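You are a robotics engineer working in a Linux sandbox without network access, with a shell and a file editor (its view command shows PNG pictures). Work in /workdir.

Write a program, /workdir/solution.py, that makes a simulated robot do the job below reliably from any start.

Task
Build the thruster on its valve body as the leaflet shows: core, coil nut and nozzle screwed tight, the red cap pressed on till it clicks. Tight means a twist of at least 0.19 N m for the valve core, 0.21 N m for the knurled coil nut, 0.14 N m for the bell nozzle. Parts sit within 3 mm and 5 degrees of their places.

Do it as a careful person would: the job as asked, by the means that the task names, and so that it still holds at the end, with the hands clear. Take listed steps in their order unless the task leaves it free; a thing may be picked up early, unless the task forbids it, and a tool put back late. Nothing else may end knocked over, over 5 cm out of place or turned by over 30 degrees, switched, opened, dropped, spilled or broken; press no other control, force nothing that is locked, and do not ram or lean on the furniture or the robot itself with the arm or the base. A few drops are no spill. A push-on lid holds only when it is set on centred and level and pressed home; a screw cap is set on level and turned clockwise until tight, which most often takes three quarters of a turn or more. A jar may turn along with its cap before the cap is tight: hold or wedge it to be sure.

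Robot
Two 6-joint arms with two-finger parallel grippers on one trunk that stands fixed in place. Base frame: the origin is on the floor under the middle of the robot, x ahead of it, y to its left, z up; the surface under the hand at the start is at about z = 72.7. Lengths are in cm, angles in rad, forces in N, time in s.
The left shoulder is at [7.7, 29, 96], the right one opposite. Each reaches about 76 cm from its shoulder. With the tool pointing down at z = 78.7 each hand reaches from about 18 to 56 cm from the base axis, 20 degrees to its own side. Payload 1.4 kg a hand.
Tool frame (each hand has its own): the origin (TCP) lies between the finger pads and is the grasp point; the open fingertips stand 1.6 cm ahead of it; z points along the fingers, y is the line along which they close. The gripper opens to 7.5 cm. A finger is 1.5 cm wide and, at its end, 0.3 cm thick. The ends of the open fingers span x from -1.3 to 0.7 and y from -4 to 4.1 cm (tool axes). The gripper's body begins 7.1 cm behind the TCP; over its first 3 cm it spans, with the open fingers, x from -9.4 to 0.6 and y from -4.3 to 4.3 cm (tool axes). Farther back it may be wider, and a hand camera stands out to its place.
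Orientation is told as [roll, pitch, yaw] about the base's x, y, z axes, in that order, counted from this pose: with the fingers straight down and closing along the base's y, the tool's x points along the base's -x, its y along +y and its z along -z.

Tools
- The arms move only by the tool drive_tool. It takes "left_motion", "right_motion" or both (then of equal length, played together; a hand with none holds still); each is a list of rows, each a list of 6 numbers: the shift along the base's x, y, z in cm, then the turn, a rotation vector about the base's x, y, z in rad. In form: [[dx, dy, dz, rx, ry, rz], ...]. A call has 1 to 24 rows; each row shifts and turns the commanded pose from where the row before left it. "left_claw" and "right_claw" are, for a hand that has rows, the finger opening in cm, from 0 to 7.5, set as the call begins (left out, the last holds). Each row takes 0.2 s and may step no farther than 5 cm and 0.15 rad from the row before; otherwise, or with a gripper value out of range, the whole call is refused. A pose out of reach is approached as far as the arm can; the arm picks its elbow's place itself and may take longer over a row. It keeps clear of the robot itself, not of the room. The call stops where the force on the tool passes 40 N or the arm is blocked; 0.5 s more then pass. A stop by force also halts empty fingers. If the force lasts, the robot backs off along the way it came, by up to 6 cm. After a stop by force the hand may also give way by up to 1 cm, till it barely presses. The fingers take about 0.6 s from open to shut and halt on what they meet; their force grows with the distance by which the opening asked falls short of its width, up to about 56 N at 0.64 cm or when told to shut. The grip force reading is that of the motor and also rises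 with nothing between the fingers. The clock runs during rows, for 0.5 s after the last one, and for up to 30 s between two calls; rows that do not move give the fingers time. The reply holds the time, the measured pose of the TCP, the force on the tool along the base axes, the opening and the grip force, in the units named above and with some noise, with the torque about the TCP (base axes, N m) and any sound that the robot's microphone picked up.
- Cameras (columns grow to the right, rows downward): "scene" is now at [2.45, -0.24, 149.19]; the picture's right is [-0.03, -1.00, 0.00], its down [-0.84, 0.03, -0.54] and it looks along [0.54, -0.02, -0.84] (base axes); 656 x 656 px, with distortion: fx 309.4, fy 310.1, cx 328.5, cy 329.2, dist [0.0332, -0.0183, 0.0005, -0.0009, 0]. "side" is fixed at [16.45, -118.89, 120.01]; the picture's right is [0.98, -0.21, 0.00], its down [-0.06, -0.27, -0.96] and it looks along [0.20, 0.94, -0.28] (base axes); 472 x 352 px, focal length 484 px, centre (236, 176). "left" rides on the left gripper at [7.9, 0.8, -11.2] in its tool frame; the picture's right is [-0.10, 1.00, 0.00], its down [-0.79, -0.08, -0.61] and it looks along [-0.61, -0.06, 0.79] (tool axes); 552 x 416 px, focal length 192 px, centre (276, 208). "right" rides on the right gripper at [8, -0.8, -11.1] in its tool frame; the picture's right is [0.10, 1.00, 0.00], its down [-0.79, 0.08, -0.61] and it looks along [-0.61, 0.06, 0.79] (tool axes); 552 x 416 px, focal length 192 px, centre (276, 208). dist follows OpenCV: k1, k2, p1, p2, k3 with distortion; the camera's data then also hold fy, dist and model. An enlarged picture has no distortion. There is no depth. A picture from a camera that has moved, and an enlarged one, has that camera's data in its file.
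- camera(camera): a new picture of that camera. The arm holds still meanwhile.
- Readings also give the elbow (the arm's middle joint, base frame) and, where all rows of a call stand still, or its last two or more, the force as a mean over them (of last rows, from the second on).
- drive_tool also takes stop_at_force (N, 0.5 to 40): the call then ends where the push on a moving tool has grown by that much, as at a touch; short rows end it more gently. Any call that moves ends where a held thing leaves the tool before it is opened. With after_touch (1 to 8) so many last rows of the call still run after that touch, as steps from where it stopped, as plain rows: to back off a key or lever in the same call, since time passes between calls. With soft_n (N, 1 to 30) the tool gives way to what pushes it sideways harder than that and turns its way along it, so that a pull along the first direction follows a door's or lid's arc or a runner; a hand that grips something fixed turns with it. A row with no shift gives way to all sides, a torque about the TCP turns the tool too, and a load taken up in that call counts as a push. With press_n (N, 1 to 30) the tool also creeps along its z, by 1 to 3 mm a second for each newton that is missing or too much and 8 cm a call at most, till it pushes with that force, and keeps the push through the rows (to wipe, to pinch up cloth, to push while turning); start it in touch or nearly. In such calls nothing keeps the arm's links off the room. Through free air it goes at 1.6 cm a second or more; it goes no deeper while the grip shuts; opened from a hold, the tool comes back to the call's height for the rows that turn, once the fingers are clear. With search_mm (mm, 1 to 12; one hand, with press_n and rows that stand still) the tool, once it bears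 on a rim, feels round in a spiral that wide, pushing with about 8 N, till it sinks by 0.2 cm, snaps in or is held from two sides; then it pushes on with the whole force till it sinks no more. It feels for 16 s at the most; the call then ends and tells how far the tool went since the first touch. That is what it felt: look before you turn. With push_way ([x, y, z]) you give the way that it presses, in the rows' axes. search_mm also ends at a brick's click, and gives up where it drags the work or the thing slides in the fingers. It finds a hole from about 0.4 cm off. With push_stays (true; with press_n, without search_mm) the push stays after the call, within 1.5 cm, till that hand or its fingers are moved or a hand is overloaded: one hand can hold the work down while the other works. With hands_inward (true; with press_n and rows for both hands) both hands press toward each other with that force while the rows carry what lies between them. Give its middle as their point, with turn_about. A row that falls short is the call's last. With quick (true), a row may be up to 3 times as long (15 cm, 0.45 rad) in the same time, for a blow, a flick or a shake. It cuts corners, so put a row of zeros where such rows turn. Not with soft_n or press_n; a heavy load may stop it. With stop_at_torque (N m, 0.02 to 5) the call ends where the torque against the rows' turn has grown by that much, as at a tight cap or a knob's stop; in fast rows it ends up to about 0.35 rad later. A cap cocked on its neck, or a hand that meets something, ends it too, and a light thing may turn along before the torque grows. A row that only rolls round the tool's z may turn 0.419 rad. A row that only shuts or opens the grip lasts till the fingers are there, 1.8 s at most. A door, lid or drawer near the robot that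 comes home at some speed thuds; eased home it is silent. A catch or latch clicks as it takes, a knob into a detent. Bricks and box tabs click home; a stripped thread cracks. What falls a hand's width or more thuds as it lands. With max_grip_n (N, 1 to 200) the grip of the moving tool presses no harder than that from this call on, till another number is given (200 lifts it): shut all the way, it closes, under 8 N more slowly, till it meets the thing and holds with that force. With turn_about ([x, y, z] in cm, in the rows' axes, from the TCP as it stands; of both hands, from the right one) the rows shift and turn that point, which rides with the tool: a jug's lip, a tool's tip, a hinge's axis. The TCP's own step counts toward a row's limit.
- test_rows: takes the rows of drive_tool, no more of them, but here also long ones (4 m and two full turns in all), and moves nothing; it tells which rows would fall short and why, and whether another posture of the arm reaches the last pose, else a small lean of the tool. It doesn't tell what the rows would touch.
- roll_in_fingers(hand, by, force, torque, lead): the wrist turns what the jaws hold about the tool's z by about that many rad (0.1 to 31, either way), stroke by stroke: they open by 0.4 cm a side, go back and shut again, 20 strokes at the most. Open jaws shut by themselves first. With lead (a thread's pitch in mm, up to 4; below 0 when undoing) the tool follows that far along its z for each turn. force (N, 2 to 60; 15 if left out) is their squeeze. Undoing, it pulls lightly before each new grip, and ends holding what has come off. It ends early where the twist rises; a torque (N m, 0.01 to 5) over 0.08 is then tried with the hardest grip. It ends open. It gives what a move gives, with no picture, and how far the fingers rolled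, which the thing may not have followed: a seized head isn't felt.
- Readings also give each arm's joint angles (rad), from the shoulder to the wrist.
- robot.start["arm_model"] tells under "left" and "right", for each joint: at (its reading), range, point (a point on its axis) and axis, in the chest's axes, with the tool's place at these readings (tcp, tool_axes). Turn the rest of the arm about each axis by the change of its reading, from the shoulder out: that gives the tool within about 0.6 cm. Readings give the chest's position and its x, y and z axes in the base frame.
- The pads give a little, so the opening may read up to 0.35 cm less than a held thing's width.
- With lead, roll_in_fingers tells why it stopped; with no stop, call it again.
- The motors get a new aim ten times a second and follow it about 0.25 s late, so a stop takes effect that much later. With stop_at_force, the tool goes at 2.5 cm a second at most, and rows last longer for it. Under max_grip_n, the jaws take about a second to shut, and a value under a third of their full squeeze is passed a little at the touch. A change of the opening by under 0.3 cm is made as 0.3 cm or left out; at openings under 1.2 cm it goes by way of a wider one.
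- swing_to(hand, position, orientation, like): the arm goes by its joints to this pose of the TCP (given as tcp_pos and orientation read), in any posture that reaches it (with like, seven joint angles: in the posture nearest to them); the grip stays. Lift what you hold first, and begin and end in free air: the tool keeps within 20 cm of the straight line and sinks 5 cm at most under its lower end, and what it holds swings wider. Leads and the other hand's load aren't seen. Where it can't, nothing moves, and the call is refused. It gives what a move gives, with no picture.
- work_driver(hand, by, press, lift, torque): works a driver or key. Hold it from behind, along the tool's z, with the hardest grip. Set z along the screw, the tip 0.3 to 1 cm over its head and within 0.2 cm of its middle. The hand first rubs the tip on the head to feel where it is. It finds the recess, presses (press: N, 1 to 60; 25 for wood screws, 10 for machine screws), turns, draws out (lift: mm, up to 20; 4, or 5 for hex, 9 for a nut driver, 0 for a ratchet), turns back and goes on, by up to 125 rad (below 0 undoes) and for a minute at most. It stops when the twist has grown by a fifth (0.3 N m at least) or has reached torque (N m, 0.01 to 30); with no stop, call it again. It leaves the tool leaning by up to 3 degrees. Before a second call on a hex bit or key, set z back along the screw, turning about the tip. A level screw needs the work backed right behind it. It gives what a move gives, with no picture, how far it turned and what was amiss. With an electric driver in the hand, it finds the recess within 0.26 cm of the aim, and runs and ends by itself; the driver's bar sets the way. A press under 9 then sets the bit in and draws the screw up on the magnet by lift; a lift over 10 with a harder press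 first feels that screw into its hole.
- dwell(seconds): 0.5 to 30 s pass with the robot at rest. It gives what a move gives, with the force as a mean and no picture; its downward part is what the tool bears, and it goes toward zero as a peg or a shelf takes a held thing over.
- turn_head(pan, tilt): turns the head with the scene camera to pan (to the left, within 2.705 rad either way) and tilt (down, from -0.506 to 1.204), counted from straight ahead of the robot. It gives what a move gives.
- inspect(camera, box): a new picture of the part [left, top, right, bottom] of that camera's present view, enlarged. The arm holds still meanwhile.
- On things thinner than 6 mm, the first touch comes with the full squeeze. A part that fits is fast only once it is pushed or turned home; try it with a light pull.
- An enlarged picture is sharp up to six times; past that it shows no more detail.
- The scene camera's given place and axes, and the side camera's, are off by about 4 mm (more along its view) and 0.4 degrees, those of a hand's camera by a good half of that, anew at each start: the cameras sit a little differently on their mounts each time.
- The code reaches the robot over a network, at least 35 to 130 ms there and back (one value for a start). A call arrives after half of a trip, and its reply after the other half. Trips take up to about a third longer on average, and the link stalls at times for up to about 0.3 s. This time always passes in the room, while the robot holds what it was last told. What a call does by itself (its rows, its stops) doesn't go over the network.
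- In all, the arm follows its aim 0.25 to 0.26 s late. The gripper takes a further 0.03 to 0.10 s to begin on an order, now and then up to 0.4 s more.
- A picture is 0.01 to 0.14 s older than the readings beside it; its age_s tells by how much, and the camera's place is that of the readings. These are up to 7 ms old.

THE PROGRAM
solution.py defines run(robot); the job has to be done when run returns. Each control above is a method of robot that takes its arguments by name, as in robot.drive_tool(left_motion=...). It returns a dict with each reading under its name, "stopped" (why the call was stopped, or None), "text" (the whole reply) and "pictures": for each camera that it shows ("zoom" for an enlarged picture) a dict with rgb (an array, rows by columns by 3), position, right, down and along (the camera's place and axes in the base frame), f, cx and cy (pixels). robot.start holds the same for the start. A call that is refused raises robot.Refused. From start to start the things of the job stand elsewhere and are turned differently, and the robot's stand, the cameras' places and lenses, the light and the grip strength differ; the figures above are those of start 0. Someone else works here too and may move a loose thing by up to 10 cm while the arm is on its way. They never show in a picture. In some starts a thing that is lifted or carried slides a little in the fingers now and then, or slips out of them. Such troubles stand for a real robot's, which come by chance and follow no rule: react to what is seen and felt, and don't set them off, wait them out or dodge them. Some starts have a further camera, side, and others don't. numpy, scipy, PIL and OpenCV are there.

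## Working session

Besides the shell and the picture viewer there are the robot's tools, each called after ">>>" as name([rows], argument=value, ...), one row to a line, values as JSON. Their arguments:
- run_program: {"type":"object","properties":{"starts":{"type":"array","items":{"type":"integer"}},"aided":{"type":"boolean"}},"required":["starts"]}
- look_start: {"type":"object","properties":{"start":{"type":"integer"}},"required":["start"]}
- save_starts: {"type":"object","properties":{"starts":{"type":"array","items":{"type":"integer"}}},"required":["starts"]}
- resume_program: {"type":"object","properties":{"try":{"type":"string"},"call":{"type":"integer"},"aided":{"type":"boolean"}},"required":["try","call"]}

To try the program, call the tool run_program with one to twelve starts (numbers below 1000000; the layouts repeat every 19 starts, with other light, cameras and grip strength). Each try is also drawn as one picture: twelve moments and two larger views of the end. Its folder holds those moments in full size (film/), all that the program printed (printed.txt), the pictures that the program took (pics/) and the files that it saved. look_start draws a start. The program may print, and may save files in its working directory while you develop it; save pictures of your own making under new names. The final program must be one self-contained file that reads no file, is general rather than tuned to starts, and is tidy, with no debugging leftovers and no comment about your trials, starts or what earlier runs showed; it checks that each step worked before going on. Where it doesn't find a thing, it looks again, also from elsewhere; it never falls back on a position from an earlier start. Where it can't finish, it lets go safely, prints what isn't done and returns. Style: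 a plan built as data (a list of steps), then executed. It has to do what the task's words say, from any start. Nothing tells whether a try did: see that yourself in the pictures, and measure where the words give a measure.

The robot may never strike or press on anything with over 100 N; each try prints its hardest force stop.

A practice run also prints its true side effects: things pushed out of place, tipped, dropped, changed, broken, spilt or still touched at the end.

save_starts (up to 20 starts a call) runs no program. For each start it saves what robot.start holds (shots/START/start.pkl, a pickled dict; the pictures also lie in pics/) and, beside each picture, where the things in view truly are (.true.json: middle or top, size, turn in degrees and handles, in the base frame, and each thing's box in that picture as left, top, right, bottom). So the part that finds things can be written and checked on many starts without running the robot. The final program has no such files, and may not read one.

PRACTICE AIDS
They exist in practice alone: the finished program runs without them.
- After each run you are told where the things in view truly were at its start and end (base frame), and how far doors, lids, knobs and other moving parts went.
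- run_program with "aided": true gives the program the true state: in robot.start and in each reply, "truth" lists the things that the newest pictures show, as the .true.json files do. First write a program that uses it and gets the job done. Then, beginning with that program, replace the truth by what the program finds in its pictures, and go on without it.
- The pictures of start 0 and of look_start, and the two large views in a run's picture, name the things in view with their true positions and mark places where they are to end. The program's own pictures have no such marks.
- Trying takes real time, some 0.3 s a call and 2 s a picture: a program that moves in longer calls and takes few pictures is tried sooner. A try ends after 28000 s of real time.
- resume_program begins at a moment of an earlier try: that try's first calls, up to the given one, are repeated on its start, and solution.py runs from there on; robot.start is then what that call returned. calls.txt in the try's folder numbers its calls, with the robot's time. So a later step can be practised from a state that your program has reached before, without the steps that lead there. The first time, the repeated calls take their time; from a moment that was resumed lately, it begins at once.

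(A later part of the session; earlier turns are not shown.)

```bash
cd /workdir && cat src/p1_geometry.py src/p2_vision.py
```

```text
"""Builds the cold gas thruster on its valve body, step by step as the leaflet shows.

Lengths are in cm, angles in rad. A pose is a 4 x 4 matrix. A part's own frame has its
origin in the middle of its foot and z along its axis, pointing up once it is mounted.
"""
import itertools
from contextlib import suppress
from dataclasses import dataclass, replace
from functools import partial
from typing import Callable

import cv2
import numpy as np
from scipy.linalg import block_diag
from scipy.optimize import least_squares
from scipy.spatial.transform import Rotation

DEG = np.pi / 180
X, Y, Z = np.eye(3)


class Trouble(Exception):
    """A step did not work out."""


# ------------------------------------------------------------------ geometry

def rot(vector):
    return cv2.Rodrigues(np.asarray(vector, float))[0]


def rotvec(matrix):
    return Rotation.from_matrix(matrix).as_rotvec()


def unit(vector):
    return vector / np.linalg.norm(vector, axis=-1, keepdims=True)


def pose(axes=np.eye(3), place=(0, 0, 0)):
    result = np.eye(4)
    result[:3, :3], result[:3, 3] = axes, place
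    return result


def inverse(a):
    return pose(a[:3, :3].T, -a[:3, :3].T @ a[:3, 3])


def apply(a, points):
    return np.asarray(points, float) @ a[:3, :3].T + a[:3, 3]


def shifted(a, by):
    return pose(a[:3, :3], a[:3, 3] + by)


def raised(a, height):
    """A pose shifted along its own z."""
    return a @ pose(place=height * Z)


def turned(a, vector, about):
    turn = rot(vector)
    return pose(turn @ a[:3, :3], about + turn @ (a[:3, 3] - about))


def between(a, b, share):
    turn = rotvec(b[:3, :3] @ a[:3, :3].T)
    return pose(rot(share * turn) @ a[:3, :3], a[:3, 3] + share * (b[:3, 3] - a[:3, 3]))


def turn_onto(a, b):
    """The shortest rotation vector that takes direction a to direction b."""
    axis = np.cross(a, b)
    size = np.linalg.norm(axis)
    return axis / max(size, 1e-12) * np.arctan2(size, a @ b)


def heading(vector):
    return np.arctan2(vector[1], vector[0])


# ------------------------------------------------------------------ kinematics

FINGERS_DOWN = np.diag([-1.0, 1.0, -1.0])
SHOULDER_OUT, UPPER_ARM, FOREARM, FOREARM_KINK, WRIST_LINK = 2.0, 26.4, 25.224, 0.2402, 7.4
WRIST_TO_TCP = np.array([4.4, 0.0, 16.63])
JOINT_LOW = np.array([-2.5, -1.536, 0.6, -1.536, -1.536, -2.059])
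JOINT_HIGH = np.array([2.5, 2.059, 3.054, 1.536, 1.536, 2.059])


def attitude(azimuth, lean):
    """Tool axes with the fingers closing level and leaning from straight down to an azimuth."""
    return rot(azimuth * Z) @ rot(-lean * Y) @ FINGERS_DOWN


def forward(joints):
    """The tool's pose, counted from the arm's first axis at the shoulder's height."""
    swing, shoulder, elbow, pitch, sway, roll = joints
    fore, hand = shoulder + elbow - FOREARM_KINK, shoulder + elbow + pitch - np.pi
    out = SHOULDER_OUT + UPPER_ARM * np.sin(shoulder) + FOREARM * np.sin(fore) - WRIST_LINK * np.sin(hand)
    up = UPPER_ARM * np.cos(shoulder) + FOREARM * np.cos(fore) - WRIST_LINK * np.cos(hand)
    axes = rot(swing * Z) @ rot(hand * Y) @ rot(sway * X) @ rot(roll * Z) @ FINGERS_DOWN
    return pose(axes, np.array([out * np.cos(swing), out * np.sin(swing), up]) + axes @ WRIST_TO_TCP)


def backward(poses):
    """Joint angles for one pose or an array of poses; too far away, the elbow is straight."""
    axes = poses[..., :3, :3]
    wrist = poses[..., :3, 3] - axes @ WRIST_TO_TCP
    swing = np.arctan2(wrist[..., 1], wrist[..., 0])
    cos, sin = np.cos(swing)[..., None], np.sin(swing)[..., None]
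    m = axes @ FINGERS_DOWN
    radial, sideways = cos * m[..., 0, :] + sin * m[..., 1, :], cos * m[..., 1, :] - sin * m[..., 0, :]
    hand = np.arctan2(radial[..., 2], m[..., 2, 2])
    sway = -np.arcsin(np.clip(sideways[..., 2], -1, 1))
    roll = np.arctan2(sideways[..., 0], sideways[..., 1])
    out = np.hypot(wrist[..., 0], wrist[..., 1]) + WRIST_LINK * np.sin(hand) - SHOULDER_OUT
    up = wrist[..., 2] + WRIST_LINK * np.cos(hand)
    bend = np.arccos(np.clip((out ** 2 + up ** 2 - UPPER_ARM ** 2 - FOREARM ** 2) / (2 * UPPER_ARM * FOREARM), -1, 1))
    shoulder = np.arctan2(out, up) - np.arctan2(FOREARM * np.sin(bend), UPPER_ARM + FOREARM * np.cos(bend))
    elbow = bend + FOREARM_KINK
    return np.stack([swing, shoulder, elbow, hand + np.pi - shoulder - elbow, sway, roll], -1)


def twist(a, b):
    """Shift and turn that take pose a to pose b."""
    return np.r_[b[:3, 3] - a[:3, 3], rotvec(b[:3, :3] @ a[:3, :3].T)]


def jacobian(joints):
    here = forward(joints)
    return np.array([twist(here, forward(joints + step)) for step in 1e-4 * np.eye(6)]).T / 1e-4


# ------------------------------------------------------------------ shapes

SIGHT_STEPS = np.r_[np.arange(0.06, 1.0, 0.08), np.arange(1.0, 4.0, 0.15), np.arange(4.0, 14.0, 0.35)]


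def sight_lines(points, eye):
    return points[:, None] + SIGHT_STEPS[:, None] * unit(eye - points)[:, None]


class Shape:
    """A thing as a camera sees it: turned solids and blocks, and the rings and lines on them.

    A turned solid is (x, y, outside, inside), each side a list of (radius, z) from the foot up.
    A ring is (x, y, radius, z), a line two points, a block its lowest and its highest corner.
    """

    def __init__(self, solids=(), rings=(), blocks=(), lines=()):
        self.solids = [(x, y, np.array(outside, float), np.array(inside, float).reshape(-1, 2))
                       for x, y, outside, inside in solids]
        self.rings = np.array(rings, float).reshape(-1, 4)
        self.blocks = np.array(blocks, float).reshape(-1, 2, 3)
        self.lines = np.array(lines, float).reshape(-1, 2, 3)
        self.flanks = [(x, y, *a, *b) for x, y, outside, _ in self.solids
                       for a, b in zip(outside, outside[1:]) if b[1] - a[1] > 0.55]

    def carrying(self, other, height):
        solids = [(x, y, outside + (0, height), inside + (0, height)) for x, y, outside, inside in other.solids]
        return Shape(self.solids + solids, np.vstack([self.rings, other.rings + (0, 0, 0, height)]),
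                     self.blocks, self.lines)

    def contains(self, points, slack=0.03):
        hit = np.zeros(points.shape[:-1], bool)
        for x, y, outside, inside in self.solids:
            near = (points[..., 2] > outside[0, 1] + slack) & (points[..., 2] < outside[-1, 1] - slack)
            chosen = points[near]
            radius, z = np.hypot(chosen[:, 0] - x, chosen[:, 1] - y), chosen[:, 2]
            solid = radius < np.interp(z, outside[:, 1], outside[:, 0]) - slack
            if len(inside):
                solid &= radius > np.interp(z, inside[:, 1], inside[:, 0], -1, -1) + slack
            hit[near] |= solid
        for low, high in self.blocks:
            hit |= ((points > low + slack) & (points < high - slack)).all(-1)
        return hit

    def hull(self):
        """Points round each ring."""
        angle = np.linspace(0, 2 * np.pi, 12, endpoint=False)
        return np.vstack([np.c_[x + radius * np.cos(angle), y + radius * np.sin(angle), np.full(12, z)]
                          for x, y, radius, z in self.rings])

    def edges(self, eye):
        """Points on the edges that can be seen from the eye, and the edges' directions there."""
        points, directions, lines = [], [], list(self.lines)
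        for x, y, radius, z in self.rings:
            count = int(10 + 14 * radius)
            angle = heading(eye - (x, y, 0)) + (np.arange(count) + 0.5) * 2 * np.pi / count
            cos, sin = np.cos(angle), np.sin(angle)
            points.append(np.c_[x + radius * cos, y + radius * sin, np.full(count, z)])
            directions.append(np.c_[-sin, cos, np.zeros(count)])
        for x, y, r1, z1, r2, z2 in self.flanks:
            grazing = (r1 + (r2 - r1) / (z2 - z1) * (eye[2] - z1)) / np.hypot(eye[0] - x, eye[1] - y)
            for side in (-1, 1) if abs(grazing) < 0.95 else ():
                angle = heading(eye - (x, y, 0)) + side * np.arccos(grazing)
                lines.append(np.array([(x + r * np.cos(angle), y + r * np.sin(angle), z)
                                       for r, z in ((r1, z1), (r2, z2))]))
        for a, b in lines:
            count = int(min(3 + 3 * np.linalg.norm(b - a), 14))
            points.append(a + (np.arange(1, count + 1) / (count + 1))[:, None] * (b - a))
            directions.append(np.tile(unit(b - a), (count, 1)))
        points, directions = np.vstack(points), np.vstack(directions)
        seen = ~self.contains(sight_lines(points, eye)).any(1)
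        return points[seen], directions[seen]


def turned_shape(outside, inside, rings):
    return Shape([(0, 0, outside, inside)], [(0, 0, radius, z) for radius, z in rings])


def valve_body():
    def rim(x, y, z):
        corners = [(-x, -y, z), (x, -y, z), (x, y, z), (-x, y, z)]
        return list(zip(corners, corners[1:] + corners[:1]))

    boss = (0, 0, [(1.41, 3.2), (1.41, 4.45), (1.345, 4.55)], [(1.05, 3.3), (1.05, 4.47), (1.11, 4.55)])
    return Shape(solids=[boss] + [(x, y, [(0.39, 0.9), (0.39, 1.4)], []) for x, y in SCREWS],
                 rings=[(0, 0, 1.345, 4.55), (0, 0, 1.11, 4.55)]
                 + [(x, y, radius, 1.4) for x, y in SCREWS for radius in (0.195, 0.385)],
                 blocks=[((-4.42, -5.92, 0), (4.42, 5.92, 0.96)), ((-2.14, -2.14, 0), (2.14, 2.14, 3.26))],
                 lines=rim(4.42, 5.92, 0.96) + rim(2.14, 2.14, 3.26)
                 + [((x, y, 1.0), (x, y, 3.2)) for x, y in itertools.product((-2.14, 2.14), repeat=2)])


def finger_outline(gap):
    pad = [(0.45, 0, 1.57), (-0.53, 0, 1.57), (-0.78, 0, 1.34), (-1.75, 0, 0.25), (-2.84, 0, -1.46)]
    back = [(0.55, 0.08, 1.5), (0.55, 0.18, 1.58), (0.55, 0.28, 1.51), (0.55, 0.49, 0.29), (0.55, 0.76, -1.22)]
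    chains = [(np.array(chain) + gap / 2 * Y) * (1, side, 1) for chain in (pad, back) for side in (-1, 1)]
    return Shape(lines=[line for chain in chains for line in zip(chain, chain[1:])])


SCREWS = list(itertools.product((-3.6, 3.6), (-5.1, 5.1)))
BODY, PLATE_TOP, BOSS_TOP = valve_body(), 0.96, 4.55
LEAFLET_CORNERS = np.array([(0, -21, 0.2), (0, 21, 0.2), (15.2, 21, 26.4), (15.2, -21, 26.4)])
LEAFLET = Shape(lines=[(a + (b - a) * share, a + (b - a) * (share + 0.5)) for share in (0, 0.5)
                       for a, b in zip(LEAFLET_CORNERS, np.roll(LEAFLET_CORNERS, 1, 0))])
FILTER_SHAPE = turned_shape(
    outside=[(0.88, 0), (1.0, 0.12), (1.0, 2.48), (0.88, 2.6)],
    inside=[],
    rings=[(0.88, 0), (1.0, 0.12), (1.0, 2.48), (0.88, 2.6)])
CORE_SHAPE = turned_shape(
    outside=[(2.0, 0), (2.1, 0.1), (2.14, 0.35), (2.14, 2.47), (2.1, 2.48), (2.1, 3.2), (2.0, 3.3), (0.8, 3.301),
             (0.8, 6.2), (0.58, 6.35), (0.58, 7.83), (0.38, 7.98), (0.38, 9.0), (0.3, 9.1)],
    inside=[(1.6, 0), (1.47, 0.15), (1.47, 2.6)],
    rings=[(2.0, 0), (1.47, 0.15), (2.14, 0.35), (2.14, 2.47), (2.1, 2.7), (2.1, 3.2), (0.8, 6.2), (0.58, 7.83),
           (0.3, 9.1)])
COIL_SHAPE = turned_shape(
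    outside=[(1.95, 0), (2.0, 0.05), (2.0, 2.75), (1.95, 2.8)],
    inside=[(0.99, 0), (0.85, 0.15), (0.85, 2.65), (0.99, 2.8)],
    rings=[(2.0, 0.05), (0.99, 0), (1.95, 2.8), (0.99, 2.8), (0.85, 2.65)])
SHIELD_SHAPE = turned_shape(
    outside=[(2.4, 0), (2.4, 1.85), (2.36, 1.9)],
    inside=[(2.06, 0), (2.06, 1.5), (0.86, 1.501), (0.86, 1.9)],
    rings=[(2.4, 0), (2.06, 0), (2.36, 1.9), (0.87, 1.9)])
NUT_SHAPE = turned_shape(
    outside=[(0.94, 0), (0.97, 0.05), (0.97, 0.295), (1.45, 0.296), (1.55, 0.395), (1.55, 1.225), (1.455, 1.38)],
    inside=[(0.73, 0), (0.635, 0.1), (0.635, 1.33), (0.685, 1.38)],
    rings=[(0.94, 0), (0.73, 0), (0.97, 0.295), (1.49, 0.315), (1.455, 1.38), (0.685, 1.38), (0.635, 1.33)])
NOZZLE_SHAPE = turned_shape(
    outside=[(1.15, 0), (1.23, 0.08), (1.23, 1.36), (0.53, 1.93), (1.35, 3.5), (1.86, 4.6), (1.9, 4.61), (1.9, 5.42),
             (1.82, 5.5)],
    inside=[(0.3, 2.2), (1.68, 5.5)],
    rings=[(1.23, 0.08), (0.45, 0), (1.23, 1.36), (1.9, 4.6), (1.9, 5.42), (1.68, 5.5)])
CAP_SHAPE = turned_shape(
    outside=[(2.22, 0), (2.265, 0.05), (2.265, 1.48), (2.15, 1.6)],
    inside=[(2.08, 0), (1.92, 0.16), (1.92, 1.16)],
    rings=[(2.265, 0.05), (2.08, 0), (1.92, 0.16), (1.92, 1.16), (2.265, 0.97), (2.265, 1.48), (2.15, 1.6)])


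# ------------------------------------------------------------------ pictures

EDGE_BINS = 8


@dataclass
class Match:
    """Where a shape stands, and how much of its outline the picture bears out."""
    pose: np.ndarray
    quality: float


@dataclass
class Leeway:
    """How far a shape may be off a guess: within a plane and across it, tilted against it and turned in it."""
    normal: np.ndarray
    sideways: float
    across: float
    tilt: float
    turn: float

    def firmness(self):
        along = np.outer(self.normal, self.normal)
        flat = np.eye(3) - along
        return block_diag(flat / self.sideways ** 2 + along / self.across ** 2,
                          flat / self.tilt ** 2 + along / self.turn ** 2)


class Picture:
    def __init__(self, shot, where=None):
        self.rgb, self.focal = np.asarray(shot["rgb"], np.uint8), shot["f"]
        self.centre = np.array([shot["cx"], shot["cy"]], float)
        self.size = np.array(self.rgb.shape[1::-1])
        axes = np.array([shot["right"], shot["down"], shot["along"]]).T
        self.pose = pose(Rotation.from_matrix(axes).as_matrix(), shot["position"]) if where is None else where
        self.soft = cv2.GaussianBlur(self.rgb.astype(np.float32), (0, 0), 0.8)
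        self.grain = 1.5 + 1.5 * np.median(np.linalg.norm(np.diff(self.soft[::4], axis=1), axis=2))
        self.edge_maps = {}

    def pixels(self, points):
        return points[..., :2] / np.maximum(points[..., 2:], 0.1) * self.focal + self.centre

    def rays(self, pixels):
        return np.concatenate([(pixels - self.centre) / self.focal, np.ones_like(pixels[..., :1])], -1)

    def outline(self, shape, where, cover=None):
        """A shape's visible edge points in the camera's frame, their pixels and their normals."""
        points, directions = shape.edges(inverse(where)[:3, 3])
        points, directions = apply(where, points), directions @ where[:3, :3].T
        pixels = self.pixels(points)
        along = unit(self.pixels(points + 1e-3 * directions) - pixels + 1e-12)
        keep = ((pixels > 2) & (pixels < self.size - 2)).all(1)
        if cover:
            keep &= ~cover(sight_lines(points, np.zeros(3))).any(1)
        return points[keep], pixels[keep], along[keep, ::-1] * (-1, 1)

    def nearest_edges(self, pixels, normals, spread):
        """For each pixel: the way along its normal to the likeliest edge, and how clear that is."""
        steps = np.arange(-int(2.5 * spread + 2), int(2.5 * spread + 2) + 0.1, 0.5)
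        strips = []
        for aside in (-1.5, 0.0, 1.5):
            at = pixels[:, None] + steps[:, None] * normals[:, None] + aside * (normals[:, ::-1] * (1, -1))[:, None]
            at = (at - 0.5).astype(np.float32)
            strips.append(cv2.remap(self.soft, at[..., 0], at[..., 1], cv2.INTER_LINEAR, None, cv2.BORDER_REPLICATE))
        mean = sum(strips) / 3
        across = np.linalg.norm(mean[:, 2:] - mean[:, :-2], axis=2)
        along = np.linalg.norm(strips[2] - strips[0], axis=2)[:, 2:-2] / 3
        before, peak, after = across[:, :-2], across[:, 1:-1], across[:, 2:]
        crest = (peak > before) & (peak >= after)
        offset = steps[2:-2] + crest * 0.25 * (before - after) / np.minimum(before - 2 * peak + after, -1e-6)
        clear = crest * peak ** 2 / (peak ** 2 + 4 * along ** 2 + self.grain ** 2)
        best = np.arange(len(pixels)), (clear * peak ** 0.3 * np.exp(-0.5 * (offset / spread) ** 2)).argmax(1)
        return offset[best], clear[best]

    def edge_map(self, shrink):
        """How clearly an edge of each direction runs near each pixel of the shrunk picture."""
        if shrink not in self.edge_maps:
            small = cv2.resize(self.soft, None, fx=1 / shrink, fy=1 / shrink, interpolation=cv2.INTER_AREA)
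            du, dv = (cv2.Sobel(small, cv2.CV_32F, *order) / 8 for order in ((1, 0), (0, 1)))
            uu, uv, vv = (du * du).sum(2), (du * dv).sum(2), (dv * dv).sum(2)
            energy = uu + vv
            clear = energy / (energy + 2 * self.grain ** 2 + 0.5 * cv2.blur(energy, (7, 7)))
            maps = []
            for angle in np.arange(EDGE_BINS) * np.pi / EDGE_BINS:
                cos, sin = float(np.cos(angle)), float(np.sin(angle))
                share = (cos * cos * uu + 2 * cos * sin * uv + sin * sin * vv) / (energy + 1e-6)
                maps.append(cv2.GaussianBlur(cv2.dilate(clear * share ** 4, np.ones((3, 3))), (0, 0), 0.7))
            self.edge_maps[shrink] = np.pad(maps, ((0, 0), (0, 200 // shrink), (0, 200 // shrink)))
        return self.edge_maps[shrink]

    def slide(self, shape, where, leeway, cover=None):
        """Slides the outline within the leeway's plane to where it meets the most edges."""
        points, pixels, normals = self.outline(shape, where, cover)
        if len(points) < 20:
            return Match(where, 0.0)
        shrink = int(np.clip(pixels.std(0).max() / 14, 1, 4))
        maps = self.edge_map(shrink)
        count = int(leeway.sideways * self.focal / points[:, 2].mean() / shrink / 1.3) + 1
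        steps = np.linspace(-leeway.sideways, leeway.sideways, 2 * count + 1)
        shifts = np.dstack(np.meshgrid(steps, steps)).reshape(-1, 2) @ np.linalg.svd(leeway.normal[None])[2][1:]
        moves = np.round((self.pixels(points.mean(0) + shifts) - self.pixels(points.mean(0))) / shrink).astype(int)
        bins = np.round(np.arctan2(normals[:, 1], normals[:, 0]) * EDGE_BINS / np.pi).astype(int) % EDGE_BINS
        cells = np.ravel_multi_index((bins, *(pixels[:, ::-1] / shrink).astype(int).T), maps.shape, "clip")
        score = maps.take(cells + (moves @ (1, maps.shape[2]))[:, None], mode="clip").mean(1)
        return Match(shifted(where, shifts[score.argmax()]), float(score.max()))

    def fit(self, shape, where, leeway, cover=None, spreads=(4, 3, 3, 2, 1.5, 1, 1, 1)):
        """Draws the outline onto the picture's edges, in all six ways that the leeway allows."""
        start, firmness = where, leeway.firmness()
        for spread in spreads:
            points, pixels, normals = self.outline(shape, where, cover)
            if len(points) < 20:
                return Match(where, 0.0)
            offset, clear = self.nearest_edges(pixels, normals, spread)
            middle = points.mean(0)
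            slope = np.c_[normals, -(normals * (pixels - self.centre)).sum(1) / self.focal] * self.focal / points[:, 2:]
            slopes = np.c_[slope, np.cross(points - middle, slope)]
            home = np.r_[apply(start @ inverse(where), middle) - middle, rotvec(start[:3, :3] @ where[:3, :3].T)]
            step = np.zeros(6)
            for _ in range(4):
                weight = clear / (1 + ((slopes @ step - offset) / (0.6 * spread)) ** 2) / (1.5 * spread) ** 2
                step = np.linalg.solve(slopes.T @ (weight[:, None] * slopes) + firmness,
                                       slopes.T @ (weight * offset) + firmness @ home)
            where = shifted(turned(where, step[3:], middle), step[:3])
        return Match(where, float(np.mean(clear * np.exp(-0.5 * (slopes @ step - offset) ** 2))))

    def locate(self, shape, guesses, leeway, cover=None, tries=3):
        """The best match near any of the guesses. Poses, leeway and cover are in the base frame."""
        back = inverse(self.pose)
        leeway = replace(leeway, normal=back[:3, :3] @ leeway.normal)
        hides = cover and (lambda points: cover(apply(self.pose, points)))
        slid = sorted((self.slide(shape, back @ guess, leeway, hides) for guess in guesses), key=lambda m: -m.quality)
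        best = max((self.fit(shape, match.pose, leeway, hides) for match in slid[:tries]), key=lambda m: m.quality)
        return Match(self.pose @ best.pose, best.quality)

    def refine(self, shape, match, leeway, cover=None):
        """Tries the match nearer and farther too: only its size tells how far away a thing is."""
        sight = unit(match.pose[:3, 3] - self.pose[:3, 3])
        guesses = [shifted(match.pose, depth * sight) for depth in (-0.6, -0.3, 0, 0.3, 0.6)]
        return self.locate(shape, guesses, replace(leeway, normal=sight, sideways=0.12, across=0.4), cover, len(guesses))

    def region(self, points):
        """The pixels within the hull of points in the base frame."""
        mask = np.zeros(self.rgb.shape[:2], np.uint8)
        corners = np.clip(self.pixels(apply(inverse(self.pose), points)), -3000, 3000).astype(np.int32)
        return cv2.fillConvexPoly(mask, cv2.convexHull(corners), 1).astype(bool)

    def at_height(self, pixels, height):
        rays = self.rays(np.asarray(pixels, float)) @ self.pose[:3, :3].T
        return self.pose[:3, 3] + rays * (height - self.pose[2, 3]) / rays[..., 2:]


class Camera:
    """Takes enlarged pictures of chosen places."""

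    def __init__(self, robot, name):
        self.robot, self.name, self.whole = robot, name, Picture(robot.start["pictures"][name])

    def turn(self, pan, tilt):
        self.robot.turn_head(pan=pan, tilt=tilt)
        self.whole = Picture(self.robot.camera(camera=self.name)["pictures"][self.name])

    def picture(self, points, rim, where=None):
        """A picture of the points and of rim cm round them. A camera that moves is told where it is."""
        view = self.whole
        seen = apply(inverse(view.pose if where is None else where), points).reshape(-1, 3)
        depth = np.maximum(seen[:, 2:], 3.0)
        low, high = ((seen[:, :2] - rim) / depth).min(0), ((seen[:, :2] + rim) / depth).max(0)
        size = view.size * np.clip(((high - low) * view.focal / view.size).max(), 1 / 6, 1)
        corner = np.clip((low + high) / 2 * view.focal + view.centre - size / 2, 0, view.size - size)
        reply = self.robot.inspect(camera=self.name, box=np.round(np.r_[corner, corner + size]).astype(int).tolist())
        return Picture(reply["pictures"]["zoom"], where)
```

```bash
cd /workdir && cat src/p3_arm.py src/p4_bench.py
```

```text
# ------------------------------------------------------------------ arms

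GEAR_PLAY = np.array([1.3, 1.0, 0.7, 0.7, 2.3, 1.4]) * 1e-3
FRICTION_LAG = np.array([10.0, 29.0, 18.0, 28.0, 25.0, 19.0]) * 1e-3
LAG_NOISE = np.array([1.8, 2.5, 3.0, 3.0, 2.5, 2.2]) * 1e-3
STIFFNESS = np.array([80.0, 80.0, 80.0, 10.0, 10.0, 10.0]) * 100
ERROR_SIZES = np.r_[np.array([1.2, 1.0, 1.2, 3.0, 3.0, 3.0]) * DEG, [0.7] * 3, [0.3 * DEG] * 3]
LAG_PER_BURDEN, SAG_PER_BURDEN = 1.5e-3, 0.7e-3
ROW_LIMIT = np.array([4.8, 0.145])
GRASP_POINT = np.array([0.2, 0.0, 1.3])
OPEN, HARDEST = 7.5, 200


def finger_thickness(z):
    return np.clip(0.78 - 0.3 * z, 0.3, 2.3)


def burden(joints):
    """How much more of the arm's own weight than at a middling reach bears on each joint, in N m."""
    _, shoulder, elbow = joints[:3]
    return np.eye(6)[1] * (8.9 * np.sin(shoulder) + 5.4 * np.sin(shoulder + elbow - FOREARM_KINK) - 9.5)


def stride(a, b):
    step = twist(a, b)
    return np.array([np.linalg.norm(step[:3]), np.linalg.norm(step[3:])])


class Arm:
    """One arm. It makes up for the friction and the play of its joints, and for the errors of its
    readings, which it learns from pictures of the valve body."""

    def __init__(self, robot, side):
        self.robot, self.side, self.sign = robot, side, 1 if side == "left" else -1
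        self.base = np.array([6.0, 30.0 * self.sign, 96.0])
        self.errors, self.sightings = np.zeros(12), []
        self.command = self.read_pose(robot.start)
        self.eye = Camera(robot, side)
        self.lens, self.lens_quality = inverse(self.command) @ self.eye.whole.pose, 0.45
        self.links = backward(shifted(self.command, -self.base))
        self.goal, self.way, self.lag = self.links, np.zeros(6), FRICTION_LAG.copy()
        self.doubt = np.array([np.diag([0.012, 0.2 * lag]) ** 2 for lag in FRICTION_LAG])
        self.claw, self.gap, self.load, self.torque = OPEN, OPEN, 0.0, 0.0
        self.stopped = self.heard = None

    def read_pose(self, reply):
        axes = Rotation.from_euler("xyz", reply[self.side + "_orientation"]).as_matrix() @ FINGERS_DOWN
        return pose(axes, reply[self.side + "_tcp_pos"])

    @property
    def joints(self):
        return self.links + self.errors[:6]

    @property
    def tool(self):
        return self.tool_at(self.joints)

    @property
    def camera(self):
        return self.camera_at(self.links, self.errors)

    @property
    def aim(self):
        return backward(shifted(self.command, -self.base)) + self.errors[:6]

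    def tool_at(self, joints):
        return shifted(forward(joints), self.base + self.errors[6:9])

    def joints_for(self, poses):
        poses = np.array(poses)
        poses[..., :3, 3] -= self.base + self.errors[6:9]
        return backward(poses)

    def room(self, joints):
        """How far the joints are from their nearest limit."""
        read = joints - self.errors[:6]
        return np.minimum(read - JOINT_LOW, JOINT_HIGH - read).min(-1)

    def camera_at(self, links, errors):
        tool = shifted(forward(links + errors[:6]), self.base + errors[6:9])
        return tool @ turned(self.lens, errors[9:], GRASP_POINT)

    def see_fingers(self):
        """Finds out where the camera truly sits on the hand, from where it sees the open fingers."""
        tool, outline = self.tool, finger_outline(self.gap)
        picture = self.look(apply(tool, outline.lines), 1.0)
        sight = unit(apply(tool, GRASP_POINT) - picture.pose[:3, 3])
        match = picture.locate(outline, [shifted(tool, depth * sight) for depth in np.linspace(-1.2, 1.2, 9)],
                               Leeway(sight, 0.6, 0.5, 0.1 * DEG, 0.3 * DEG), tries=5)
        note('fingers', self.side, match.quality, tool[:3, :3].T @ twist(tool, match.pose)[:3], show=(picture, outline, match.pose))
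        if match.quality > self.lens_quality:
            self.lens = turned(inverse(match.pose) @ picture.pose, -self.errors[9:], GRASP_POINT)
            self.lens_quality = match.quality

    def learn(self, place, seen):
        """Takes in that a thing at a known place was seen at this pose in the camera's frame."""
        def misfit(scaled):
            rows = [scaled]
            for links, known, there in self.sightings:
                off = twist(there, inverse(self.camera_at(links, scaled * ERROR_SIZES)) @ known)
                rows.append(off / (0.08, 0.08, 0.12, 0.3 * DEG, 0.3 * DEG, 0.3 * DEG))
            return np.concatenate(rows)

        self.sightings.append((self.links, place, seen))
        self.errors = least_squares(misfit, self.errors / ERROR_SIZES, loss="soft_l1", f_scale=3.0).x * ERROR_SIZES

    def look(self, points, rim):
        """An enlarged picture of these points and of rim cm round them."""
        return self.eye.picture(points, rim, self.camera)

    # -------------------------------------------------------------- motion

    def drive(self, aims, **options):
        """Sends the aims for the joints, one or more rows for each, and reads where the arm has got to."""
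        rows, last = [], self.command
        for aim in np.clip(np.array(aims) - self.errors[:6], JOINT_LOW + 0.005, JOINT_HIGH - 0.005):
            target = shifted(forward(aim), self.base)
            count = int((stride(last, target) / ROW_LIMIT).max()) + 1
            rows += [twist(last, target) / count] * count
            last = target
        for first in range(0, len(rows), 24):
            chunk = rows[first:first + 24]
            reply = self.robot.drive_tool(**{self.side + "_motion": [row.tolist() for row in chunk],
                                             self.side + "_claw": self.claw}, **options)
            for row in chunk:
                self.command = pose(rot(row[3:]) @ self.command[:3, :3], self.command[:3, 3] + row[:3])
            self.take(reply)
            if self.stopped:
                self.command = self.read_pose(reply)
                self.doubt[:, 0, 0] += 0.02 ** 2
                break

    def take(self, reply):
        read = backward(shifted(self.read_pose(reply), -self.base))
        self.links = np.clip(self.links, read - GEAR_PLAY, read + GEAR_PLAY)
        self.gap, self.torque = reply[self.side + "_finger_gap"], reply[self.side + "_torque"][2]
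        self.stopped, self.heard = reply["stopped"], str(reply.get("heard"))
        self.reply = reply  # dev

    def bend(self, joints, push=None):
        """How far the soft joints give under the arm's weight, the hand's load and a push."""
        wrench = np.r_[self.load * Z, 0, 0, 0] + (0 if push is None else push)
        return (jacobian(joints).T @ wrench / STIFFNESS if wrench.any() else 0) - SAG_PER_BURDEN * burden(joints)

    def lag_at(self, joints):
        return self.lag + LAG_PER_BURDEN * burden(joints)

    def follow(self, path, push=None, **options):
        """Goes through a path of joint angles. The aim leads each joint by its friction lag. In touch
        with something, it also leads by what it takes to push with a force and a torque (N, N cm)."""
        free, start = push is None, self.joints
        here = start if free else self.goal
        way = np.clip((self.aim - start - self.bend(start)) / self.lag_at(start), -0.6, 0.6) if free else self.way
        aims, run = [], np.zeros(6)
        for joints in path:
            moves = np.abs(joints - here) > 0.0015
            way = np.where(moves, np.sign(joints - here), way)
            run = np.where(run * way > 0, run, 0) + moves * (joints - here)
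            here = np.where(moves, joints, here)
            aims.append(joints + way * self.lag_at(joints) + self.bend(joints, push))
        self.drive(aims, **options)
        self.goal, self.way = (self.joints, 0 * way) if self.stopped else (path[-1], way)
        self.doubt += np.diag([0.008, 0.003]) ** 2 * np.minimum(np.abs(self.joints - start).max() + 0.02, 1.0)
        if free and not self.stopped:
            self.note_lag(run)

    def note_lag(self, run):
        """After a free move: corrects the lag and the belief about the command, for each joint that ran."""
        aim, unbent = self.aim, self.joints + self.bend(self.joints)
        for index in np.flatnonzero(np.abs(run) > 0.003):
            way = np.sign(run[index])
            slope, noise = np.array([1.0, way]), LAG_NOISE[index] * (1.0 if abs(run[index]) > 0.012 else 1.3)
            surprise = aim[index] - unbent[index] - way * self.lag_at(self.joints)[index]
            self.doubt[index, 0, 0] += 2 * max(abs(surprise) - 2 * noise, 0.0) ** 2
            gain = self.doubt[index] @ slope / (slope @ self.doubt[index] @ slope + noise ** 2)
            self.doubt[index] -= np.outer(gain, slope @ self.doubt[index])
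            aim[index] -= gain[0] * surprise
            self.lag[index] += gain[1] * surprise
        self.lag = np.clip(self.lag, 0.5 * FRICTION_LAG, 1.7 * FRICTION_LAG)
        slack = self.lag_at(self.joints) + 4 * LAG_NOISE
        aim = np.clip(aim, unbent - slack, unbent + slack)
        self.command = shifted(forward(aim - self.errors[:6]), self.base)

    @staticmethod
    def paced(path, speed):
        """Times a finely divided path: up to speed cm a row, with a soft start and a slow end."""
        poses = [forward(joints) for joints in path]
        steps = [max((stride(a, b) * (1, 30)).max(), 25 * np.abs(change).max())
                 for a, b, change in zip(poses, poses[1:], np.diff(path, axis=0))]
        along = np.r_[0, np.cumsum(steps)]
        marks = [0.0]
        while marks[-1] < along[-1]:
            left = along[-1] - marks[-1]
            marks.append(marks[-1] + min(speed, 1.2 + marks[-1], 0.25 + 0.45 * left))
        marks = np.array(marks[1:] or [0.0]) * along[-1] / max(marks[-1], 1e-9)
        return np.array([np.interp(marks, along, column) for column in np.transpose(path)]).T

    def line(self, start, end):
        count = int((stride(start, end) / (0.7, 0.03)).max()) + 1
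        return self.joints_for([between(start, end, index / count) for index in range(count + 1)])

    def go_straight(self, target, speed=2.0, **options):
        self.follow(self.paced(self.line(self.tool, target), speed), **options)

    def nudge(self, target, point, within):
        """Takes a point of the tool a small step to its place. A joint that starts to move jumps a little,
        most so when it turns back, so only those joints are used whose step is worth that."""
        weight = 1 / np.r_[within, 1.0 * DEG, 1.0 * DEG, 8 * DEG]
        at = pose(place=point)
        here = self.tool @ at
        off = weight * twist(here, target @ at)
        slopes = weight[:, None] * np.array([twist(here, self.tool_at(self.joints + step) @ at)
                                             for step in 1e-4 * np.eye(6)]).T / 1e-4
        best, least = None, 0.9 * off @ off - 0.5
        for used in itertools.product((False, True), repeat=6):
            part = slopes * used
            step = np.linalg.solve(part.T @ part + 400 * np.eye(6), part.T @ off)
            scatter = LAG_NOISE * np.where(step * self.way > 0, 1.0, 1.5)
            cost = np.sum((part @ step - off) ** 2) + np.sum((part * scatter) ** 2)
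            if cost < least:
                best, least = step, cost
        if best is not None:
            self.follow([self.joints + best] * 2)
        return best is not None

    def settle(self, target, point, within=(0.05, 0.05, 0.15), tries=4):
        for _ in range(tries):
            if not self.nudge(target, point, within):
                return

    def grip(self, opening, force=HARDEST):
        aim = self.aim - self.bend(self.joints)
        self.claw, self.load = opening, 0.0
        self.drive([aim], max_grip_n=force)

    def hides(self, points):
        """Which of the points lie within the hand."""
        x, y, z = np.moveaxis(apply(inverse(self.tool), points), -1, 0)
        depth = np.abs(y) - self.gap / 2
        finger = (z < 1.7) & (x > z - 2.4) & (depth > 0.02) & (depth < finger_thickness(z) + 0.1)
        return (x < 0.7) & (finger | ((z < -5.6) & (x > -9.5) & (np.abs(y) < 4.5)))
# ------------------------------------------------------------------ the parts

TABLE = 72.7


@dataclass(frozen=True, eq=False)
class Part:
    """A part of the thruster.

    rests are the tilts in degrees at which it can lie on the table, the likeliest first, and lays those at which
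    it may be laid down. seat is the height of its foot over the table once it is mounted. The spot at the height
    hold on its axis is held at the point pad of the tool, whose z makes an angle within leans with that axis.
    The fingers may be too high or too low by slack.
    """
    name: str
    shape: Shape
    colour: str
    rests: tuple
    seat: float
    hold: float
    squeeze: float
    weight: float = 0.1
    thread: float = 0.0
    lays: tuple = (0, 90)
    leans: tuple = (20, 60)
    pad: tuple = tuple(GRASP_POINT)
    slack: float = 0.2

    @property
    def profile(self):
        return self.shape.solids[0][2]

    @property
    def height(self):
        return self.profile[-1, 1]

    @property
    def radius(self):
        return self.profile[:, 0].max()

    @property
    def width(self):
        return 2 * self.radius

    @property
    def opening(self):
        return self.width + 1.8

    @property
    def perch(self):
        """The height of its foot where it comes to rest before it is screwed down."""
        return self.seat + self.thread

    def middle(self, where):
        return apply(where, self.height / 2 * Z)

    def held_spot(self, where):
        return apply(where, self.hold * Z)

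    def flipped(self, where):
        return turned(where, np.pi * where[:3, 1], self.middle(where))

    def hand(self, where, axes):
        """Tool poses with these axes that hold it where it is."""
        poses = np.tile(np.eye(4), axes.shape[:-2] + (1, 1))
        poses[..., :3, :3], poses[..., :3, 3] = axes, self.held_spot(where) - axes @ self.pad
        return poses

    def resting(self, place, tilt, azimuth=0.0):
        """Its pose on the table with its middle over a place."""
        axes = rot(azimuth * Z) @ rot(tilt * DEG * Y)
        lowest = (self.profile[:, 1] * axes[2, 2] - self.profile[:, 0] * abs(axes[2, 0])).min()
        return pose(axes, np.r_[place[:2] - self.height / 2 * axes[:2, 2], TABLE - lowest])

    def balls(self, where):
        """Balls (x, y, z, radius) that about fill it."""
        heights = np.linspace(min(self.radius, self.height / 2), self.height - min(0.8, self.height / 2),
                              int(self.height / 2) + 1)
        radii = [self.profile[np.abs(self.profile[:, 1] - z) < 1.7, 0].max() + 0.2 for z in heights]
        return np.c_[apply(where, heights[:, None] * Z), radii]


FILTER = Part("filter", FILTER_SHAPE, "brown", (0, 90), seat=3.4, hold=2.05, squeeze=20, leans=(20, 55))
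CORE = Part("valve core", CORE_SHAPE, "steel", (106, 90, 0), seat=3.4, hold=2.2, squeeze=HARDEST, weight=1.6,
            thread=0.5, lays=(106,), leans=(35, 65), pad=(-0.3, 0, 0.9), slack=0.4)
COIL = Part("coil", COIL_SHAPE, "blue", (0, 90), seat=6.72, hold=1.4, squeeze=30, weight=0.5)
SHIELD = Part("shield", SHIELD_SHAPE, "yellow", (0, 180, 90), seat=7.97, hold=1.0, squeeze=20)
NUT = Part("coil nut", NUT_SHAPE, "black", (0, 180, 90), seat=9.88, hold=0.85, squeeze=40, thread=1.0, lays=(0, 95))
NOZZLE = Part("nozzle", NOZZLE_SHAPE, "steel", (80, 0, 180), seat=11.45, hold=5.0, squeeze=HARDEST, weight=0.4,
              thread=0.3, lays=(80,), leans=(30, 60), pad=(-0.25, 0, 0.4), slack=0.4)
CAP = Part("cap", CAP_SHAPE, "red", (0, 180, 90), seat=15.9, hold=1.0, squeeze=35)
PARTS = (CAP, COIL, SHIELD, FILTER, NUT, CORE, NOZZLE)


# ------------------------------------------------------------------ the bench

WORK_AREAS, MAT_MIDDLE = (((18, 2), (72, 64)), ((18, -50), (72, 12))), ((26, -30), (50, 30))
HEAD_TURNS = ((0.0, 0.85), (0.35, 0.95), (-0.35, 0.95))


def on_table(x, y, yaw=0.0):
    return pose(rot(yaw * Z), (x, y, TABLE))


def corners(low, high, z=TABLE):
    return np.array([(x, y, z) for x in (low[0], high[0]) for y in (low[1], high[1])])


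def tilt_of(where):
    return np.arccos(np.clip(where[2, 2], -1, 1))


class MatView:
    """A picture of the mat, with its pixels sorted by colour. The mat fills most of the bare area."""

    def __init__(self, picture, bare):
        self.picture = picture
        self.scale = 0.8 * picture.focal / (picture.pose[2, 3] - TABLE)
        mat = np.median(picture.soft[picture.region(bare)], axis=0)
        red, green, blue = np.moveaxis((picture.soft + 8) / (mat + 8) * (0.8, 1.0, 1.2), 2, 0)
        light = (red + green + blue) / 3
        even = cv2.morphologyEx(((np.abs(np.log(blue / red / 1.5)) < 0.2) & (light > 0.5)).astype(np.uint8),
                                cv2.MORPH_OPEN, np.ones((15, 15)))
        _, labels, stats, _ = cv2.connectedComponentsWithStats(even)
        self.mat = labels == 1 + stats[1:, cv2.CC_STAT_AREA].argmax()
        self.free = cv2.fillConvexPoly(np.zeros_like(even), cv2.convexHull(cv2.findNonZero(np.uint8(self.mat))), 1)
        self.free = cv2.dilate(self.free, np.ones((int(4 * self.scale),) * 2)).astype(bool)
        self.rule_out(corners((10, -120), (100, -49)))
        self.tints = {"red": (red > 1.45 * green) & (red > 1.4 * blue),
                      "blue": (blue > 1.45 * green) & (blue > 1.7 * red),
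                      "yellow": (green > 1.15 * blue) & (red < 1.6 * green) & (red > 0.85 * green),
                      "brown": (red > 1.1 * green) & (red < 1.8 * green) & (red > 1.3 * blue)}
        plain = ~np.any(list(self.tints.values()), axis=0)
        around = cv2.medianBlur(np.uint8(np.clip(100 * light, 1, 255)), int(4.5 * self.scale) * 2 + 1) / 100
        rough = cv2.morphologyEx(light.astype(np.float32), cv2.MORPH_GRADIENT, np.ones((5, 5))) > 0.25 * around
        self.tints.update(black=plain & (light < 0.62 * around), steel=plain & (rough | (light < 0.6 * around)))

    def left_edge(self):
        return np.percentile(self.picture.at_height(np.argwhere(self.mat)[::20, ::-1], TABLE)[:, 1], 99.5)

    def rule_out(self, points):
        self.free &= ~self.picture.region(points)

    def keep_within(self, points):
        self.free &= self.picture.region(points)

    def spots(self, part):
        """Yields (share, place) wherever the part's colour gathers."""
        tinted = (self.tints[part.colour] & self.free).astype(np.float32)
        share = cv2.GaussianBlur(tinted, (0, 0), 0.6 * part.radius * self.scale)
        for row, column in np.argwhere((share >= cv2.dilate(share, np.ones((25, 25)))) & (share > 0.12)):
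            yield share[row, column], self.picture.at_height((column, row), TABLE + 1.5)

    def check(self, part, poses, reach):
        """A match that rests on the table, whose quality tells how well both the edges and the colour agree."""
        picture = self.picture
        match = picture.locate(part.shape, poses, Leeway(Z, reach, 0.2, 2 * DEG, 10 * DEG))
        hull = apply(match.pose, part.shape.hull())
        pixels, region = picture.pixels(apply(inverse(picture.pose), hull)), picture.region(hull)
        if (pixels < 0).any() or (pixels > picture.size).any() or self.free[region].mean() < 0.6:
            return Match(match.pose, 0.0)
        tilt = min(part.rests, key=lambda rest: abs(rest * DEG - tilt_of(match.pose)))
        pixel = picture.pixels(apply(inverse(picture.pose), part.middle(match.pose)))
        place = picture.at_height(pixel, part.middle(part.resting(Z, tilt))[2])
        return Match(part.resting(place, tilt, heading(match.pose[:3, 2])),
                     match.quality * min(self.tints[part.colour][region].mean() / 0.25, 1.0))


class Bench:
    """What is known of the bench: the valve body with what is on it, the leaflet and the loose parts."""

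    def __init__(self, robot):
        self.eye = Camera(robot, "scene")
        self.body = self.leaflet = self.left_edge = None
        self.mounted, self.loose = {}, {}
        self.scores = {}  # dev

    @property
    def stack(self):
        shape = BODY
        for part, height in self.mounted.items():
            shape = shape.carrying(part.shape, height)
        return shape

    @property
    def top(self):
        return max([BOSS_TOP] + [height + part.height for part, height in self.mounted.items()])

    def find_fixtures(self):
        """Finds the valve body and the leaflet, if need be with the head turned another way."""
        turns = list(HEAD_TURNS)
        while not self.see_fixtures():
            if not turns:
                raise Trouble("the valve body or the leaflet is not to be seen")
            self.eye.turn(*turns.pop(0))

    def see_fixtures(self):
        """Looks for both, first roughly and then closely, and tells whether they are there."""
        wide = self.eye.picture(np.vstack([corners((30, -35), (80, 55)), (90, 10, 100)]), 0)
        found = []
        for shape, xs, ys, yaws, step in ((BODY, (36, 72), (-24, 25), (-6, 7), 6),
                                          (LEAFLET, (50, 82), (-12, 43), (-24, 25), 6)):
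            guesses = [on_table(x, y, yaw * DEG) for x in range(*xs, step) for y in range(*ys, step)
                       for yaw in range(*yaws, 4)]
            found.append(wide.locate(shape, guesses, Leeway(Z, step / 2, 0.2, 0.5 * DEG, 3 * DEG), tries=6))
        close = self.eye.picture(found[0].pose[:3, 3] + 2 * Z, 9)
        body = close.locate(BODY, [found[0].pose @ pose(rot(yaw * DEG * Z)) for yaw in range(-3, 4)],
                            Leeway(Z, 1.0, 0.1, 0.2 * DEG, 3 * DEG))
        self.body, self.leaflet = (on_table(*m.pose[:2, 3], heading(m.pose[:3, 0])) for m in (body, found[1]))
        note('fixtures', body.quality, found[1].quality, self.body[:2, 3])
        return body.quality > 0.45 and found[1].quality > 0.3

    def survey(self):
        """Finds the loose parts. Where one was before is tried first, then all spots of its colour."""
        views = [MatView(self.eye.picture(corners(*area), 0), corners(*MAT_MIDDLE)) for area in WORK_AREAS]
        self.left_edge = views[0].left_edge()
        before, self.loose = self.loose, {}
        self.search(views, [part for part in PARTS if part not in self.mounted], before, 0.4)

    def search(self, views, parts, before, quality):
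        """Looks for the parts wherever nothing else is known to be, and notes those that match with this quality."""
        taken = [apply(self.body, np.vstack([corners(low, high, z) for z in (1.0, top)]))
                 for low, high, top in (((-2.6, -2.6), (2.6, 2.6), self.top), ((2, -1), (4.5, 1), 3.0))]
        taken += [apply(self.leaflet, LEAFLET_CORNERS * (1, 1.01, 1))]
        taken += [apply(where, part.shape.hull()) for part, where in self.loose.items()]
        for view, points in itertools.product(views, taken):
            view.rule_out(points)
        for part in parts:
            best = Match(None, 0.0)
            for view, poses, reach in self.guesses(part, views, before.get(part)):
                best = max(best, view.check(part, poses, reach), key=lambda m: m.quality)
                if best.quality > (0.55 if part.colour == "steel" or reach < 1 else 0.7):
                    break
            self.scores[part] = best  # dev
            if best.quality > quality:
                on_plate = BODY.contains(apply(inverse(self.body), part.middle(best.pose)[None]) * (1, 1, 0) + 0.5 * Z)
                self.loose[part] = shifted(best.pose, PLATE_TOP * on_plate * Z)
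                for view in views:
                    view.rule_out(apply(best.pose, part.shape.hull()))

    @staticmethod
    def guesses(part, views, before):
        """Yields (view, poses, reach), the likelier ones first."""
        if before is not None:
            yield from ((view, [before], 0.6) for view in views)
        spots = sorted(((share, view, spot) for view in views for share, spot in view.spots(part)),
                       key=lambda entry: -entry[0])
        for tilt in part.rests:
            for _, view, spot in spots[:14]:
                yield view, [part.resting(spot, tilt, azimuth * DEG)
                             for azimuth in (range(0, 360, 12) if tilt % 180 else [0])], 1.0 + part.height / 3
```

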